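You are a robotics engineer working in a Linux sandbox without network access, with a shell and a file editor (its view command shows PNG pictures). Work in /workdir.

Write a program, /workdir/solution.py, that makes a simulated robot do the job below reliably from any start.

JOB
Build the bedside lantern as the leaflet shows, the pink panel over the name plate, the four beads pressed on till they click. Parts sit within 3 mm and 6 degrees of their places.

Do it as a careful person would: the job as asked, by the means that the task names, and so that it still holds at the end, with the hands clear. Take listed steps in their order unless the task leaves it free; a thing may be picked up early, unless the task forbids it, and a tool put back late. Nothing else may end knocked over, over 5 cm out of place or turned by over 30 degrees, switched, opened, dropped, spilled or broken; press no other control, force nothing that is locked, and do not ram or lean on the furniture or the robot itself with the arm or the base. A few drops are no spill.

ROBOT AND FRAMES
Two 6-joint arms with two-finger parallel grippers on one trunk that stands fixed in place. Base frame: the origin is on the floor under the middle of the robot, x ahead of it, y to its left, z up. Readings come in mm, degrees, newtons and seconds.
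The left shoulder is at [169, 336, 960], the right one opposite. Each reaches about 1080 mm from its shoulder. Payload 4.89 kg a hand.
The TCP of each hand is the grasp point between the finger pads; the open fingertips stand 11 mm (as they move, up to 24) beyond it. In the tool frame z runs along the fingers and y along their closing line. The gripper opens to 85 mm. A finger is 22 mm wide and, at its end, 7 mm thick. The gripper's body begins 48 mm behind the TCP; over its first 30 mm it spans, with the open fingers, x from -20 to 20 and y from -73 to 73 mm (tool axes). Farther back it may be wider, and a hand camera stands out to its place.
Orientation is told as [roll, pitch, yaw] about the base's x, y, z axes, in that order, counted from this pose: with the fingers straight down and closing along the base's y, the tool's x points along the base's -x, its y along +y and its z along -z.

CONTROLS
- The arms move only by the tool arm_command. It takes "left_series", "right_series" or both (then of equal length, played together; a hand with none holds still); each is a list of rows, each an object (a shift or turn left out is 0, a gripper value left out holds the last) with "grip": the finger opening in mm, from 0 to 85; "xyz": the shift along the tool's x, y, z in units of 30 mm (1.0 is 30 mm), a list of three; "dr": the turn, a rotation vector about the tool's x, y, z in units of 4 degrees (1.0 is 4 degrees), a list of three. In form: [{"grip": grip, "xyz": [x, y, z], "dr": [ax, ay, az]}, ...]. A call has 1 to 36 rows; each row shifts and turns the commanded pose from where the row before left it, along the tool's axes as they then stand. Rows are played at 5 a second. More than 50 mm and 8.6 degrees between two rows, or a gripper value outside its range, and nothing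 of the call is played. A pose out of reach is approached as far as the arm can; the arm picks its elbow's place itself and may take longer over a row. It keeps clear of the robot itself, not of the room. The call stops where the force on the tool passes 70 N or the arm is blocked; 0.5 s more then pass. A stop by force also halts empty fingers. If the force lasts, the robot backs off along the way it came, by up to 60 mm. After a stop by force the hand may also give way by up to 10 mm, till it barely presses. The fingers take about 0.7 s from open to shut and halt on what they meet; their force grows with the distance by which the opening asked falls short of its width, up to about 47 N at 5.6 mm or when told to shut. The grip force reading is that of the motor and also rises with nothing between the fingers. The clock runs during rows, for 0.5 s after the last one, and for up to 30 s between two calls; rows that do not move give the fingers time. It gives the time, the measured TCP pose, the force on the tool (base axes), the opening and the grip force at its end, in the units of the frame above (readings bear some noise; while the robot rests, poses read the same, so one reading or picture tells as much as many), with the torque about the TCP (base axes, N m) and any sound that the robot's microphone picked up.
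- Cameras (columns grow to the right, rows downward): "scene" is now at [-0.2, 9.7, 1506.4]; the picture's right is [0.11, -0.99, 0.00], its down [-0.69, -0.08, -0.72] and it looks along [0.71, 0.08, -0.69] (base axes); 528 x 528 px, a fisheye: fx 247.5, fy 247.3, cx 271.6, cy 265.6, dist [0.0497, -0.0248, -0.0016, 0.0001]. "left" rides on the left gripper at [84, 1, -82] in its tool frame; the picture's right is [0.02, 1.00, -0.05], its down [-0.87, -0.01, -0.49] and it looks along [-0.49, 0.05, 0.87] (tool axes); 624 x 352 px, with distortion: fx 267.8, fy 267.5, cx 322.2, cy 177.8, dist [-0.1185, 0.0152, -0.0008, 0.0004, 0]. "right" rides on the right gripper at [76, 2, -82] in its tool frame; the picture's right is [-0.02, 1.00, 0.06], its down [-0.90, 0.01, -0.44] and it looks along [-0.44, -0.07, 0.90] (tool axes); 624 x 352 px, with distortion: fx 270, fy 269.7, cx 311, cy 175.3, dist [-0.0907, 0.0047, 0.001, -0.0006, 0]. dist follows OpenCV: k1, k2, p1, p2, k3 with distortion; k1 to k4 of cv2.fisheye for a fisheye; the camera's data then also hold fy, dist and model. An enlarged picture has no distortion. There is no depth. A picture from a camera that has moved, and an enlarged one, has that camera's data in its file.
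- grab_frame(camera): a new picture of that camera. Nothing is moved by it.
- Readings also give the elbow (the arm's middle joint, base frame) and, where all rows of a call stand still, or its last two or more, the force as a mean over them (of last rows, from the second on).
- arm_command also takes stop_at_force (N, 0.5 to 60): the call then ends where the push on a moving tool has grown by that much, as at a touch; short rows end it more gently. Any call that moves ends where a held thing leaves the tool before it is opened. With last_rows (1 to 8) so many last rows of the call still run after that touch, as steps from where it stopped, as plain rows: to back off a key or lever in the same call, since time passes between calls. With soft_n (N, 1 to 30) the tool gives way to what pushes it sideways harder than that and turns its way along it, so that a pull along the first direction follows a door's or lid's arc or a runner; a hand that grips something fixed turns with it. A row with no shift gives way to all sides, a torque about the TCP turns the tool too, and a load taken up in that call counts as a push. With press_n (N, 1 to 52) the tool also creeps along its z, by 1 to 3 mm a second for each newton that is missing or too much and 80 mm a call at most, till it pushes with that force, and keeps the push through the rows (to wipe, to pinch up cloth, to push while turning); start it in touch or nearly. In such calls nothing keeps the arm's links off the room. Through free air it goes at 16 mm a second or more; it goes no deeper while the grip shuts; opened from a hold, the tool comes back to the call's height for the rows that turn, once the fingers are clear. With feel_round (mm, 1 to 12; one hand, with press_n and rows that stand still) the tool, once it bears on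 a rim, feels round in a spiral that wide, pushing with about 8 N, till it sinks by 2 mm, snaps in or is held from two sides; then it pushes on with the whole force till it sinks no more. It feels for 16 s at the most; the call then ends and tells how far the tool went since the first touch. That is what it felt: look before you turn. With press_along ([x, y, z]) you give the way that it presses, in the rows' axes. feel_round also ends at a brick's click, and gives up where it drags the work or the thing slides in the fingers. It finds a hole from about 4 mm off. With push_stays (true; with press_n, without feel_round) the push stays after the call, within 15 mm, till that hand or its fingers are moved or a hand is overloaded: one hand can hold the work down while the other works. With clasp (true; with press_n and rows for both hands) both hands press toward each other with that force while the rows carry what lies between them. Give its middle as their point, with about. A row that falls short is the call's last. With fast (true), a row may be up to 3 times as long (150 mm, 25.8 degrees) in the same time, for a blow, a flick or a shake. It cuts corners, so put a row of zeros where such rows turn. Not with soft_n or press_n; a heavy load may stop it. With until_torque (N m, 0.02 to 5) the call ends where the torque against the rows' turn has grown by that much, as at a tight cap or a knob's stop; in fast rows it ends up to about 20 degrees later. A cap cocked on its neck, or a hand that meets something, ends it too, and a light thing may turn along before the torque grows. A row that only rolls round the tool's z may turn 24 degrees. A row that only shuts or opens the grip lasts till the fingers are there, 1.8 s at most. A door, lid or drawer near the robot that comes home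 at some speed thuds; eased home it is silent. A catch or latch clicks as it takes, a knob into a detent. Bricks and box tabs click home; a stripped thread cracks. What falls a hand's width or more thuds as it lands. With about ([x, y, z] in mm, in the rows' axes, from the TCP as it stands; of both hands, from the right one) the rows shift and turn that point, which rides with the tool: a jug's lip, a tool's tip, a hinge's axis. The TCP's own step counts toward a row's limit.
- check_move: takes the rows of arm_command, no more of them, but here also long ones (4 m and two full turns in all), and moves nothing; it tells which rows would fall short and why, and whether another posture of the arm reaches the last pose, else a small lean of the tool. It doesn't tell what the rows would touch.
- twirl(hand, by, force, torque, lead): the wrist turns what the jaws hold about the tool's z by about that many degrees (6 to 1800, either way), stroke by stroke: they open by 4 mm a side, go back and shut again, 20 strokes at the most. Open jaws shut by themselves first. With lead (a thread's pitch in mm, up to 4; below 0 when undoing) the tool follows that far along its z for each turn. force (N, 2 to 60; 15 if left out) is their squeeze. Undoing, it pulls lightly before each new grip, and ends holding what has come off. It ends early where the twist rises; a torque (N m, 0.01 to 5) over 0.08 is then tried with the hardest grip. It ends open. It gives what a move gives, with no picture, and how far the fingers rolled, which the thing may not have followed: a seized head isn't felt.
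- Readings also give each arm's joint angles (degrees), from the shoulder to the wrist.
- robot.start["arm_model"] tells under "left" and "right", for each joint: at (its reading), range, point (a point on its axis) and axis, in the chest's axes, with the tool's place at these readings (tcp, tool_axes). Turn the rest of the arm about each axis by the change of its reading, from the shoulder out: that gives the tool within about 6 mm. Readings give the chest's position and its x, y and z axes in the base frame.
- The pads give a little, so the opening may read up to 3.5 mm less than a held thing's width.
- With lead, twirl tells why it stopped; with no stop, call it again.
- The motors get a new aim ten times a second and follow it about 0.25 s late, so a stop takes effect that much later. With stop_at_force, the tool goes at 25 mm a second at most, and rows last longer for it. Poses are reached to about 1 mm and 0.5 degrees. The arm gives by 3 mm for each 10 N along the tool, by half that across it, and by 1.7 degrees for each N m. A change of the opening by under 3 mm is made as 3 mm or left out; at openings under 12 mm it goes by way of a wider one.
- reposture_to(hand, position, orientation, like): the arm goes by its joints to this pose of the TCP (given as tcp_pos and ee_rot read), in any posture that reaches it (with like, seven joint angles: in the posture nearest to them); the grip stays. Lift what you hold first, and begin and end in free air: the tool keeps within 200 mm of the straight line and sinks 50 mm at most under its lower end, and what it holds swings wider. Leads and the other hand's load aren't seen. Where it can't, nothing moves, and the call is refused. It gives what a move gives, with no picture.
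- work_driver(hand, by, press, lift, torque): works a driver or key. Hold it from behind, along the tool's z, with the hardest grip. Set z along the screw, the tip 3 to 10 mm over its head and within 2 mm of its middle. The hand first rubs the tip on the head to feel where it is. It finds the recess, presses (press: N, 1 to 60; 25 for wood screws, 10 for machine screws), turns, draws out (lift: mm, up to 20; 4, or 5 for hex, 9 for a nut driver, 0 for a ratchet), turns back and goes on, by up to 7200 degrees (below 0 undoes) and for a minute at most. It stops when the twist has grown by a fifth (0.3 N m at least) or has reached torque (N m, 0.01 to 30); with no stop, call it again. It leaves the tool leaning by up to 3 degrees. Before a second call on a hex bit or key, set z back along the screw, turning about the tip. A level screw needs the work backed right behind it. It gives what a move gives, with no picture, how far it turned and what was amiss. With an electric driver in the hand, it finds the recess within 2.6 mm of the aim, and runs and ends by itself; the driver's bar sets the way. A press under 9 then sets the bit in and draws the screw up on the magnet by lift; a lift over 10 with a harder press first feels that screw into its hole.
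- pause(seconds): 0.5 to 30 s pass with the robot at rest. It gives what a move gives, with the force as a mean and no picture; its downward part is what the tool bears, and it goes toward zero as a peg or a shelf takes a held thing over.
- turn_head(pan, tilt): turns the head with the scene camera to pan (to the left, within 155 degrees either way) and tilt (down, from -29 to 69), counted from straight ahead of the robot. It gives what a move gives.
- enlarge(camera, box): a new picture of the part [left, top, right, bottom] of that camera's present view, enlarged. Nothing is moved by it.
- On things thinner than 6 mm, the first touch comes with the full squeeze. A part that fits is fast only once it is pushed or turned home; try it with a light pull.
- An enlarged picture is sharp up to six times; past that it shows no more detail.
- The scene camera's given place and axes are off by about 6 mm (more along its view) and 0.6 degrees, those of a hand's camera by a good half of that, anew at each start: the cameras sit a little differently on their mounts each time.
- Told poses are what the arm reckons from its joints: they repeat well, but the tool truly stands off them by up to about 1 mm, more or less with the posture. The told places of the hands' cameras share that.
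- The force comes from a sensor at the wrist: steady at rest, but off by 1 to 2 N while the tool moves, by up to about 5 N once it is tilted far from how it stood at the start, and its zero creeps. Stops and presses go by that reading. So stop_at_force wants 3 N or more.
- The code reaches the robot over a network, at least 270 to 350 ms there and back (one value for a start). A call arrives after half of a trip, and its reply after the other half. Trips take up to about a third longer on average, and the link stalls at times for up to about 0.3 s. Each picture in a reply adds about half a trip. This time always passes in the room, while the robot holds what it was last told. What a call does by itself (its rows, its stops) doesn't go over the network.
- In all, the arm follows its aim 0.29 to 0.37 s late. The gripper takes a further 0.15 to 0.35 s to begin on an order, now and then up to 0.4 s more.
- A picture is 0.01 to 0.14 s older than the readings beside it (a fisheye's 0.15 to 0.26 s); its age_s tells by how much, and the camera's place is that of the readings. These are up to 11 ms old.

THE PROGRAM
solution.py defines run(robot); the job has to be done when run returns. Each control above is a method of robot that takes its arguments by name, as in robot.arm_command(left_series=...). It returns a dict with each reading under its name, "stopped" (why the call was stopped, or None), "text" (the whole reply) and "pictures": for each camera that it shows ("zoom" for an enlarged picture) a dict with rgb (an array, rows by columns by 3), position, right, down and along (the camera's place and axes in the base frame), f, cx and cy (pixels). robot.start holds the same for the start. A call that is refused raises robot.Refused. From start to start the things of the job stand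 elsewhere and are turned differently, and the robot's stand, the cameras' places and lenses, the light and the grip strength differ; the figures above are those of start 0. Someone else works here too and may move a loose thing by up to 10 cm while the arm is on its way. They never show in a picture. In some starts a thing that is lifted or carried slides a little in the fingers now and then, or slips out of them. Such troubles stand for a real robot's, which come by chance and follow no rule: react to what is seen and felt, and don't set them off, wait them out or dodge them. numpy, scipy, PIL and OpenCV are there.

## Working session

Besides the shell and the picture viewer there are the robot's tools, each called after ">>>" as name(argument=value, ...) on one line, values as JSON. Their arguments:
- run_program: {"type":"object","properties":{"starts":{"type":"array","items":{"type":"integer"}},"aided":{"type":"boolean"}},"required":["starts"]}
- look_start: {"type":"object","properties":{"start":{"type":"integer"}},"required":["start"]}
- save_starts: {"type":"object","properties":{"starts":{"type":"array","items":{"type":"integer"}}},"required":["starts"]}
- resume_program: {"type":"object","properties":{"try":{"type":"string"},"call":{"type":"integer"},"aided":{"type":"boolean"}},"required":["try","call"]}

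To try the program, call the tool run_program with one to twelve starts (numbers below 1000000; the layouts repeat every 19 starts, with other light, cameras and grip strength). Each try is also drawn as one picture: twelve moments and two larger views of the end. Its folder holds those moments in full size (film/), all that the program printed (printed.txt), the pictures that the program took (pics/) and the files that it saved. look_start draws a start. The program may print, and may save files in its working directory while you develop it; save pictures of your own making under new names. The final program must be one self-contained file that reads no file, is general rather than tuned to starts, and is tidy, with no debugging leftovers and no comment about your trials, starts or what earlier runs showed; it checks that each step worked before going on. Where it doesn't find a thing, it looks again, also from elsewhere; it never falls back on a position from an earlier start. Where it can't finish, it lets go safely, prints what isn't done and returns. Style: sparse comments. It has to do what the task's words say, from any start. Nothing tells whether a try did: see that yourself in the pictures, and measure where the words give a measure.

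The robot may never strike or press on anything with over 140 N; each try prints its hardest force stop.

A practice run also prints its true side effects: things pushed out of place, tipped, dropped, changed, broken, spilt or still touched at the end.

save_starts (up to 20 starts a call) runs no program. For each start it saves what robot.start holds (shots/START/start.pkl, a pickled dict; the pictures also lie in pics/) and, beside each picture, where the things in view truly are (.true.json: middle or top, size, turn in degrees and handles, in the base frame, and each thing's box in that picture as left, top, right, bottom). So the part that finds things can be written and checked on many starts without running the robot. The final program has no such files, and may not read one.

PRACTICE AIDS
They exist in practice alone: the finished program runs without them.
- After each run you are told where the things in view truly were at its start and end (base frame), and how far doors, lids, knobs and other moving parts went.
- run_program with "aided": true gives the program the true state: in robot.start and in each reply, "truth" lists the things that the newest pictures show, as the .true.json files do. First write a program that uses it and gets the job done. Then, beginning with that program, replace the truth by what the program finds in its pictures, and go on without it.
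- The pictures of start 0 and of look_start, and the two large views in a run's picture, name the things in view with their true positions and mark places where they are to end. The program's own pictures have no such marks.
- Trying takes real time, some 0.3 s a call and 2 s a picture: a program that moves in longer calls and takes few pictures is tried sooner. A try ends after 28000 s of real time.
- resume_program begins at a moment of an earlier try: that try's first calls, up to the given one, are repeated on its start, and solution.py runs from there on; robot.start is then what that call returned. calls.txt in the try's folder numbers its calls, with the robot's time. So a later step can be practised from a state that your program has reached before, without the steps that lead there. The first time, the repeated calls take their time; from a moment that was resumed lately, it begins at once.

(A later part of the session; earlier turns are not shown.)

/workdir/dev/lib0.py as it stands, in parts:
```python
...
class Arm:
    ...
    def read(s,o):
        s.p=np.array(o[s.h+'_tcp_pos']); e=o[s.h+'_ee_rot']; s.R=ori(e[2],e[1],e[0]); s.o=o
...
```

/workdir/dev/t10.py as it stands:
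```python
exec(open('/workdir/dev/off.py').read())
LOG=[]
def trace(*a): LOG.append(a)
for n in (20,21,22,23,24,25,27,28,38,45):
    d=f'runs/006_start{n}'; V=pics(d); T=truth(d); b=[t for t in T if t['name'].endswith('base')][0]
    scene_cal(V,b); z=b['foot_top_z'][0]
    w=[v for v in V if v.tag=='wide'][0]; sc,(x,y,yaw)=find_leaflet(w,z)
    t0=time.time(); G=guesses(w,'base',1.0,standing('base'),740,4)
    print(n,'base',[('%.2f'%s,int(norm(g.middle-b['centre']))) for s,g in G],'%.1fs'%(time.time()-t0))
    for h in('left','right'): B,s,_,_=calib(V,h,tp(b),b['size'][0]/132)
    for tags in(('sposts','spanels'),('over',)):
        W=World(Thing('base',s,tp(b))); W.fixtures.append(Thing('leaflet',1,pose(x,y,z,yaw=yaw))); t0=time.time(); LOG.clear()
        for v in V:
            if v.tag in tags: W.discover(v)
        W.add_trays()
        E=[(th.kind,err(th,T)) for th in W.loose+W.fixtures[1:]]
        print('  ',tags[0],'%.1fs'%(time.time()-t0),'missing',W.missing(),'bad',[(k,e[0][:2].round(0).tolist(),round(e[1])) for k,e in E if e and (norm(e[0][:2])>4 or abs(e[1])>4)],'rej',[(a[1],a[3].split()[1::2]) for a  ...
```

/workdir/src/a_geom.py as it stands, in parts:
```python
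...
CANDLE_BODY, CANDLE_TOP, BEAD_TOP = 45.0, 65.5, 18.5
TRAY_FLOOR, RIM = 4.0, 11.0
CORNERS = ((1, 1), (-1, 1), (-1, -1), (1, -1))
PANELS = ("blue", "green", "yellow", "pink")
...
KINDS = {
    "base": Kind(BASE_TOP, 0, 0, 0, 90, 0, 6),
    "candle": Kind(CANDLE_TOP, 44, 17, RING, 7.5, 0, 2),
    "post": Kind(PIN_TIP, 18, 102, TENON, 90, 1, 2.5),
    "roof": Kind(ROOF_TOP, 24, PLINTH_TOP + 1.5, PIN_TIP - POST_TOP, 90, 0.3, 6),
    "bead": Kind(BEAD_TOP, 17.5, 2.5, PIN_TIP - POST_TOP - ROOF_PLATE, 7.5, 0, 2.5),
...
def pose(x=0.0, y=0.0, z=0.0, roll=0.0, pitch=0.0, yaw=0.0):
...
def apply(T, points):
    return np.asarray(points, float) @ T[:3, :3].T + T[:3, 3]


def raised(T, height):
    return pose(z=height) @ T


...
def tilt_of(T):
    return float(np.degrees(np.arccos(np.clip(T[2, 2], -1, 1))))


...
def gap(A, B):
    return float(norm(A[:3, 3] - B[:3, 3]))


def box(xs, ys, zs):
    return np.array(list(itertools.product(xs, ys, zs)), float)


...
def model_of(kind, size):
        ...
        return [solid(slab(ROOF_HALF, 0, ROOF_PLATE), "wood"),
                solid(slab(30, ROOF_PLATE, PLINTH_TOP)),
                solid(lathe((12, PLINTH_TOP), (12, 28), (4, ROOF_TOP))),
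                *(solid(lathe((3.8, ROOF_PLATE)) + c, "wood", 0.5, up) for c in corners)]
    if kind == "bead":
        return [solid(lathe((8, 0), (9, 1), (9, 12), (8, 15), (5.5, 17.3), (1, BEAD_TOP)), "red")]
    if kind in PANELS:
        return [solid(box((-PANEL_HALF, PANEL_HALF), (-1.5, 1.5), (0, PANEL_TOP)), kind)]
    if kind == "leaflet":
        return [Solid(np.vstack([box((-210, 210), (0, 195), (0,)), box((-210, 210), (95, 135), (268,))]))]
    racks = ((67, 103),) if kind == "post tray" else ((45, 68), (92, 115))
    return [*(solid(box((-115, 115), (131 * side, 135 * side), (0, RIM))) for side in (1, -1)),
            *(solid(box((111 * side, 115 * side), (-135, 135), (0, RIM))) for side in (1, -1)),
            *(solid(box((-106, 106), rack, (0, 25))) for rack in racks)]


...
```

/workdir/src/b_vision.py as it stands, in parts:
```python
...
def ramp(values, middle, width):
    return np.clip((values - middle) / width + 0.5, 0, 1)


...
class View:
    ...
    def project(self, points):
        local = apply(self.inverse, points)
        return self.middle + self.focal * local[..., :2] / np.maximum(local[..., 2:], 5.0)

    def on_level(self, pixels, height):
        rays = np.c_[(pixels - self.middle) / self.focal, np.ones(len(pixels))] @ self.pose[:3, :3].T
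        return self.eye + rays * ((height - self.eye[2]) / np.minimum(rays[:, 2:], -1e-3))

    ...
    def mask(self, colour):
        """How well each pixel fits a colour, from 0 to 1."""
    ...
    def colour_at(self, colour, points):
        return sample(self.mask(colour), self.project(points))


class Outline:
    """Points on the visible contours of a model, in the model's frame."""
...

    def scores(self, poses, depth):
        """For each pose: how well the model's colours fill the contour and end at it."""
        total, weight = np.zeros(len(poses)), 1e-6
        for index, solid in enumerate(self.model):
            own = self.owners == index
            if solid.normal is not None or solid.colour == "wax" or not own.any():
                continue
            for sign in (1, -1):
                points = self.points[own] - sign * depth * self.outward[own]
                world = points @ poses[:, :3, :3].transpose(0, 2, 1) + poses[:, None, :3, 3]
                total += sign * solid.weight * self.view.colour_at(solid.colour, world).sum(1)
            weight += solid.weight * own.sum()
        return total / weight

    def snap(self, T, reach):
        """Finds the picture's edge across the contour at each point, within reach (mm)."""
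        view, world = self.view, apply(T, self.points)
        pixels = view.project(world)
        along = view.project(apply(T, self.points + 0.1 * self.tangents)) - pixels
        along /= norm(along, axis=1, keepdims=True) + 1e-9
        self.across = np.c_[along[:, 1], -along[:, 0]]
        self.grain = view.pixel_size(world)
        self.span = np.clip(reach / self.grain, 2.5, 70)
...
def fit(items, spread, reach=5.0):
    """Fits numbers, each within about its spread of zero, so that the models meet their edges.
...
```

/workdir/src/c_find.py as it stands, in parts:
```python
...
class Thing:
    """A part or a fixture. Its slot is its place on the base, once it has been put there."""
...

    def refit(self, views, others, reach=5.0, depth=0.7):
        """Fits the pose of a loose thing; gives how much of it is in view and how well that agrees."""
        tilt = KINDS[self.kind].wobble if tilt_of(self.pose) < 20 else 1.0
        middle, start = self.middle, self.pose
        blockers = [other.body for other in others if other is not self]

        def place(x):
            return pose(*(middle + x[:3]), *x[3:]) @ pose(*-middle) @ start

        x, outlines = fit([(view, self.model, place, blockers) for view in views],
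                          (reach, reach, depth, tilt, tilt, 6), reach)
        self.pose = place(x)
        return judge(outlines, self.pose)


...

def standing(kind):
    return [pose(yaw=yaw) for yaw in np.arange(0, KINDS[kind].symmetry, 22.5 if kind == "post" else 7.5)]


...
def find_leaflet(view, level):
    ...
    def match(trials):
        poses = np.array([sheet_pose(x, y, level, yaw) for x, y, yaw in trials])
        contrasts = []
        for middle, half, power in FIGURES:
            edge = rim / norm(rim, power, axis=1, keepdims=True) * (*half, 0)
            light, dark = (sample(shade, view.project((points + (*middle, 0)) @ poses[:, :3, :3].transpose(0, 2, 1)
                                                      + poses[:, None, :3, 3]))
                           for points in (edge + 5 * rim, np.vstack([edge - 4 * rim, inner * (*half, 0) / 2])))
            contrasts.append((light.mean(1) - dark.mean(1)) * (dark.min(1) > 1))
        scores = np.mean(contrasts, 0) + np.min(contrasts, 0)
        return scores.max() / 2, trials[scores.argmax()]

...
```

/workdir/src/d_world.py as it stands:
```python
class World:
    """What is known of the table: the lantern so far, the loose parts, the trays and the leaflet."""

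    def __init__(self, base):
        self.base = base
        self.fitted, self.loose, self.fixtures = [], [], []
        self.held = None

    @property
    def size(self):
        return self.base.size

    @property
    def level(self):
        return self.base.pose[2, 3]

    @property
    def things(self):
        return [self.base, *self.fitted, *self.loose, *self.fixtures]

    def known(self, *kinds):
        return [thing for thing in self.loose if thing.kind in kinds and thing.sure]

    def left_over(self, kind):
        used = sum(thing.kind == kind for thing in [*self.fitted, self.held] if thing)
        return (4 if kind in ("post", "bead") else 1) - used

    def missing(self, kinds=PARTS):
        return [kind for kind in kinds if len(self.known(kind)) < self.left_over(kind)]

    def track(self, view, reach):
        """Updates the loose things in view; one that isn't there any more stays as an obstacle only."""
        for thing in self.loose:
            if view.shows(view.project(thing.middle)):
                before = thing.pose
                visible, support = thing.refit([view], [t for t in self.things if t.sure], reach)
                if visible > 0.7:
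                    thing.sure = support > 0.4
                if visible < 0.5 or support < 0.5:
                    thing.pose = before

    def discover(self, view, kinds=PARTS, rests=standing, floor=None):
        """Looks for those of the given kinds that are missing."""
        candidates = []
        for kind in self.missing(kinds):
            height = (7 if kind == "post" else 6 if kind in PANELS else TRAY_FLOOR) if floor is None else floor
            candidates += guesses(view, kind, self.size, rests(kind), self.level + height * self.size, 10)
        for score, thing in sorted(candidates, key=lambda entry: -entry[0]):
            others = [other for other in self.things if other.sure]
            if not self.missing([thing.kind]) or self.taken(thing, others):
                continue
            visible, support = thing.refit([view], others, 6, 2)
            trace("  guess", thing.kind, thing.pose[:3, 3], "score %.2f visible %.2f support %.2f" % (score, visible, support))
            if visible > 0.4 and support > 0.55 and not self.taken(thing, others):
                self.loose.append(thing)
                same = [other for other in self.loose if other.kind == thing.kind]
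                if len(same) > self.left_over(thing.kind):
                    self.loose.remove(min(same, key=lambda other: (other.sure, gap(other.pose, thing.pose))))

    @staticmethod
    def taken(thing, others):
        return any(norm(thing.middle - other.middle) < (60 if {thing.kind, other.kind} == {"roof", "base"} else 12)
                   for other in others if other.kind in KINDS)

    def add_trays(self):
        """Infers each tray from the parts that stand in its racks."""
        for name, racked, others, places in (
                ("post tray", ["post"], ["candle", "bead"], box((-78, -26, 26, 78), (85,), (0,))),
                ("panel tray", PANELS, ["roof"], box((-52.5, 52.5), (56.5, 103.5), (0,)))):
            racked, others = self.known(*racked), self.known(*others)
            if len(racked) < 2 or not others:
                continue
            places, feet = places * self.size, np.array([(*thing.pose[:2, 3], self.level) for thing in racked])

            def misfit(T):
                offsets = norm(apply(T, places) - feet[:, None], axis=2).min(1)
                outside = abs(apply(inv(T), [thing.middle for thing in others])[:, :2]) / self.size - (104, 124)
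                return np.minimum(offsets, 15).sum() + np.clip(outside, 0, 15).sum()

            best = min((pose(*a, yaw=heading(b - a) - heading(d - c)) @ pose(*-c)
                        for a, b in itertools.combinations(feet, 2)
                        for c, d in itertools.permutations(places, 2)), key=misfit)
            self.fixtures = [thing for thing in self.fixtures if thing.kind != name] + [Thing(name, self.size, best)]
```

View /workdir/m.jpg

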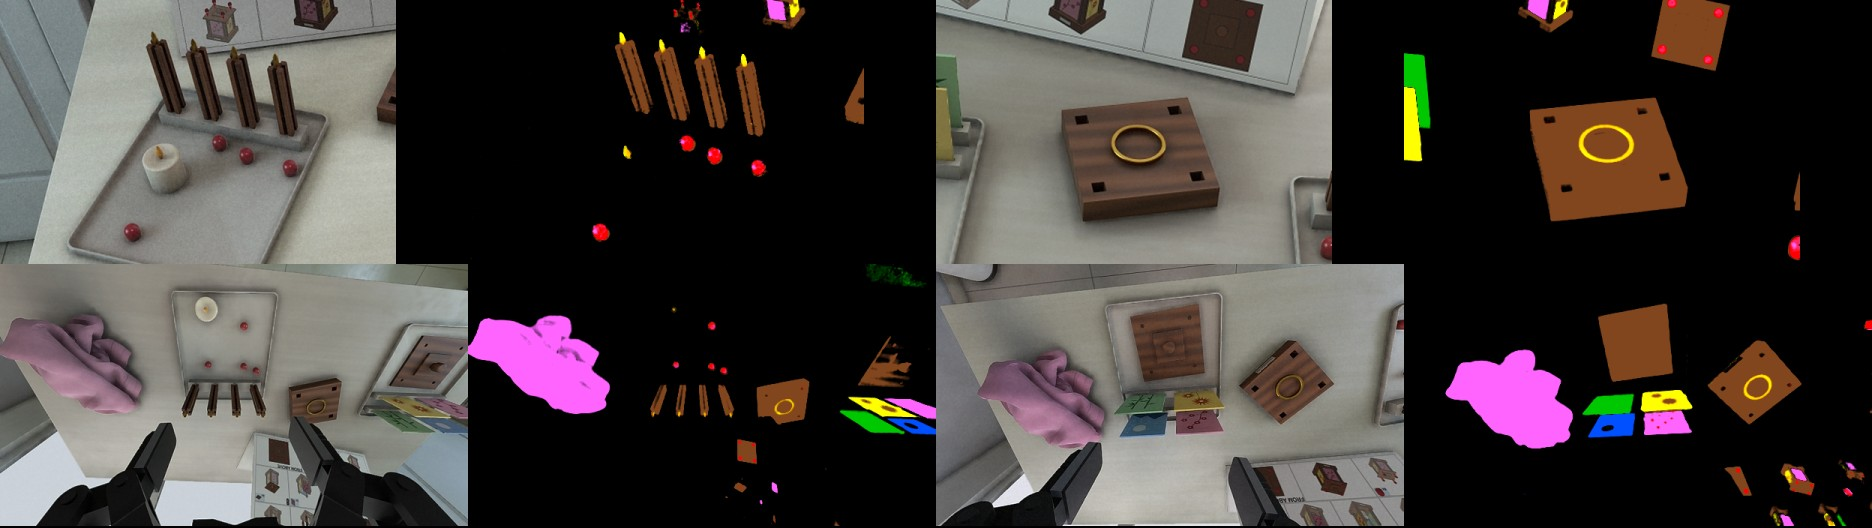

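```bash
cd /workdir && python3 - <<'E'
s=open('src/b_vision.py').read()
a=s.index("    def scores("); b=s.index("    def snap(")
s=s[:a]+'''    def scores(self, poses, depth):
        """For each pose: how well the model's colours fill the contour and end at it."""
        total, weight, factor = np.zeros(len(poses)), 1e-6, 1.0
        for index, solid in enumerate(self.model):
            points, outward = self.points[self.owners == index], self.outward[self.owners == index]
            if solid.normal is not None or not len(points):
                continue
            if solid.colour == "wax":
                inner = np.vstack([points + share * (solid.centre - points) for share in (0.2, 0.4, 0.6)])
                factor = ramp(self.view.colour_at("wax", apply_all(poses, inner)).mean(1), 0.75, 0.3)
                continue
            inside, outside = (self.view.colour_at(solid.colour, apply_all(poses, points + way * outward)).sum(1)
                               for way in (-depth, depth))
            total += solid.weight * (inside - outside)
            weight += solid.weight * len(points)
        return factor * total / weight

'''+s[b:]
open('src/b_vision.py','w').write(s)
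s=open('src/a_geom.py').read()
s=s.replace('''def raised(''','''def apply_all(poses, points):
    return points @ poses[:, :3, :3].transpose(0, 2, 1) + poses[:, None, :3, 3]


def raised(''').replace("TRAY_FLOOR, RIM = 4.0, 11.0","TRAY_FLOOR, RIM, RACK = 4.0, 11.0, 25.0").replace("rack, (0, 25)","rack, (0, RACK)")
open('src/a_geom.py','w').write(s)
s=open('src/c_find.py').read()
a=s.index("    def refit("); b=s.index("def standing")
s=s[:a]+'''    @property
    def upright(self):
        return tilt_of(self.pose) < 20

    def blockers(self, others):
        """What may hide it: the other things, and a rack round its foot."""
        bodies = [other.body for other in others if other is not self]
        if self.slot is None and self.upright and self.kind in ("post", *PANELS):
            bodies.append((model_of("rack", self.size), self.pose))
        return bodies

    def refit(self, views, others, reach=5.0, depth=0.7):
        """Fits the pose of a loose thing; gives how much of it is in view and how well that agrees."""
        tilt = KINDS[self.kind].wobble if self.upright else 1.0
        middle, start, blockers = self.middle, self.pose, self.blockers(others)

        def place(x):
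            return pose(*(middle + x[:3]), *x[3:]) @ pose(*-middle) @ start

        x, outlines = fit([(view, self.model, place, blockers) for view in views],
                          (reach, reach, depth, tilt, tilt, 6), reach)
        self.pose = place(x)
        return judge(outlines, self.pose)

    def contrast(self, view, others=()):
        outline = Outline(view, *self.body, self.blockers(others))
        return outline.scores(self.pose[None], 0.7 * KINDS[self.kind].grid)[0] * min(1, 0.6 + outline.visible)


def judge(outlines, T):
    shares = np.array([outline.visible for outline in outlines])
    return shares.max(), shares @ [outline.support(T) for outline in outlines] / max(shares.sum(), 1e-6)


def guesses(view, kind, size, rests, level, most):
    """The likeliest (score, thing) pairs for a kind of part that rests on a level in one of some poses."""
    model, found = model_of(kind, size), []
    step = KINDS[kind].grid
    pixels = np.argwhere(view.mask(model[0].colour) > 0.5)[:, ::-1]
    for height, group in itertools.groupby(rests, lambda rest: round(apply(rest, model[0].centre)[2])):
        spots = view.on_level(pixels, level + height)[:, :2]
        spots = spots[(spots[:, 0] > 250) & (spots[:, 0] < 1150) & (abs(spots[:, 1]) < 900)]
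        cells = np.unique(np.round(spots / step) @ (1, 1j)) * step
        tiles = np.round(cells / (0.25 * (view.eye[2] - level)))
        for tile, rest in itertools.product(np.unique(tiles), group):
            own = cells[tiles == tile]
            poses = np.repeat(raised(rest, level)[None], len(own), 0)
            poses[:, :2, 3] += np.c_[own.real, own.imag] - apply(rest, model[0].centre)[:2]
            typical = Thing(kind, size, poses.mean(0))
            outline = Outline(view, *typical.body, typical.blockers(()), spacing=10)
            if outline.visible > 0.25:
                scores = outline.scores(poses, 0.8 * step)
                found += [(scores[i], poses[i]) for i in np.argsort(-scores)[:12 * most] if scores[i] > 0.25]
    peaks = []
    for score, T in sorted(found, key=lambda entry: -entry[0]):
        if len(peaks) < 3 * most and all(gap(T, thing.pose) > 10 for thing in peaks):
            peaks.append(Thing(kind, size, T))
    return sorted(((thing.contrast(view), thing) for thing in peaks), key=lambda entry: -entry[0])[:most]


'''+s[b:]
s=s.replace('''view.project((points + (*middle, 0)) @ poses[:, :3, :3].transpose(0, 2, 1)
                                                      + poses[:, None, :3, 3]))''','''view.project(apply_all(poses, points + (*middle, 0))))''')
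open('src/c_find.py','w').write(s)
s=open('src/a_geom.py').read()
s=s.replace('''    if kind == "leaflet":''','''    if kind == "rack":
        return [solid(box((-50, 50), (-14, 14), (-5, RACK - 5)))]
    if kind == "leaflet":''')
open('src/a_geom.py','w').write(s)
s=open('src/d_world.py').read()
a=s.index("        for score, thing in sorted(cand"); b=s.index("    @staticmethod")
s=s[:a]+'''        candidates = [thing for score, thing in sorted(candidates, key=lambda entry: -entry[0]) if score > 0.25]
        for least, thing in itertools.product((0.85, 0.75, 0.62), candidates):
            others = [other for other in self.things if other.sure]
            if not self.missing([thing.kind]) or self.taken(thing, others):
                continue
            visible, support = thing.refit([view], others, 5, 0.3)
            quality = (support + thing.contrast(view, others)) / 2
            if visible > 0.3 and quality > least and not self.taken(thing, others):
                trace("  found", thing.kind, thing.pose[:3, 3], "visible %.2f support %.2f quality %.2f" % (visible, support, quality))
                self.loose.append(thing)
                same = [other for other in self.loose if other.kind == thing.kind]
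                if len(same) > self.left_over(thing.kind):
                    self.loose.remove(min(same, key=lambda other: (other.sure, gap(other.pose, thing.pose))))

'''+s[b:]
s=s.replace('''        for name, racked, others, places in (
                ("post tray", ["post"], ["candle", "bead"], box((-78, -26, 26, 78), (85,), (0,))),
                ("panel tray", PANELS, ["roof"], box((-52.5, 52.5), (56.5, 103.5), (0,)))):''','''        for name, racked, places, others, room in (
                ("post tray", ["post"], box((-78, -26, 26, 78), (85,), (0,)), ["candle", "bead"], (104, 100)),
                ("panel tray", PANELS, box((-52.5, 52.5), (56.5, 103.5), (0,)), ["roof"], (20, 20))):''')
s=s.replace('''                outside = abs(apply(inv(T), [thing.middle for thing in others])[:, :2]) / self.size - (104, 124)
''','''                outside = abs(apply(inv(T), [t.middle for t in others])[:, :2] / self.size + (0, 45)) - room
''')
open('src/d_world.py','w').write(s)
s=open('dev/t10.py').read()
s=s.replace("""'rej',[(a[1],a[3].split()[1::2]) for a in LOG if .4<float(a[3].split()[-1])<.7 and float(a[3].split()[-3])>.3]""","""'weak',[(a[1],a[3].split()[-1]) for a in LOG if float(a[3].split()[-1])<.75]""")
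s=s.replace("(norm(e[0][:2])>4 or abs(e[1])>4)","(norm(e[0][:2])>7 or abs(e[1])>(5 if k!='post' else 50))").replace("    print(n,'base'","    #").replace("print('  ',tags[0]","print(n,tags[0]")
open('dev/t10.py','w').write(s)
E
python3 dev/t10.py
```

```text
20 sposts 1.6s missing ['blue', 'bead'] bad [('panel tray', [4.0, 11.0], -6)] weak [('bead', '0.72')]
20 over 3.0s missing ['blue'] bad [('green', [9.0, -5.0], 8), ('yellow', [32.0, -73.0], -2), ('panel tray', [8.0, -29.0], -38)] weak [('green', '0.74'), ('post', '0.70'), ('post', '0.71'), ('candle', '0.72'), ('bead', '0.66'), ('yellow', '0.66')]
21 sposts 2.3s missing ['blue', 'pink'] bad [] weak []
21 over 2.2s missing ['bead'] bad [('pink', [-7.0, 8.0], 2)] weak [('post', '0.68'), ('post', '0.72'), ('candle', '0.69'), ('bead', '0.70')]
22 sposts 2.1s missing ['blue'] bad [] weak [('bead', '0.70'), ('bead', '0.63'), ('bead', '0.70'), ('bead', '0.63')]
22 over 2.9s missing [] bad [('green', [3.0, 3.0], 9)] weak [('green', '0.72'), ('candle', '0.64'), ('bead', '0.74'), ('bead', '0.69')]
23 sposts 2.8s missing ['blue', 'yellow'] bad [] weak [('bead', '0.71')]
23 over 2.2s missing ['post', 'bead'] bad [] weak [('post', '0.65'), ('post', '0.66')]
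24 sposts 2.6s missing ['blue', 'green'] bad [] weak [('bead', '0.74')]
24 over 2.0s missing ['bead'] bad [] weak [('post', '0.66'), ('post', '0.63'), ('candle', '0.65')]
25 sposts 1.8s missing ['yellow', 'pink', 'bead'] bad [] weak [('bead', '0.69'), ('bead', '0.72'), ('bead', '0.64')]
25 over 3.0s missing ['candle', 'bead'] bad [] weak [('post', '0.68'), ('post', '0.65'), ('bead', '0.74'), ('bead', '0.68'), ('bead', '0.64')]
27 sposts 1.8s missing ['green', 'yellow'] bad [] weak [('bead', '0.68'), ('bead', '0.68')]
27 over 2.7s missing ['candle'] bad [] weak [('post', '0.71'), ('post', '0.74'), ('bead', '0.71'), ('bead', '0.70'), ('bead', '0.64')]
28 sposts 2.1s missing ['blue', 'pink'] bad [] weak [('bead', '0.72'), ('bead', '0.65')]
28 over 2.6s missing ['candle'] bad [] weak [('post', '0.69'), ('post', '0.74'), ('bead', '0.74'), ('bead', '0.64'), ('bead', '0.69'), ('pink', '0.72')]
38 sposts 2.2s missing ['candle', 'yellow', 'pink', 'roof', 'bead'] bad [] weak [('bead', '0.70')]
38 over 1.4s missing ['bead'] bad [] weak [('bead', '0.73'), ('candle', '0.70'), ('post', '0.72'), ('post', '0.74')]
45 sposts 1.5s missing ['bead'] bad [] weak [('bead', '0.63'), ('bead', '0.72'), ('bead', '0.67')]
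45 over 1.5s missing [] bad [] weak [('bead', '0.70'), ('bead', '0.65'), ('bead', '0.71')]
```

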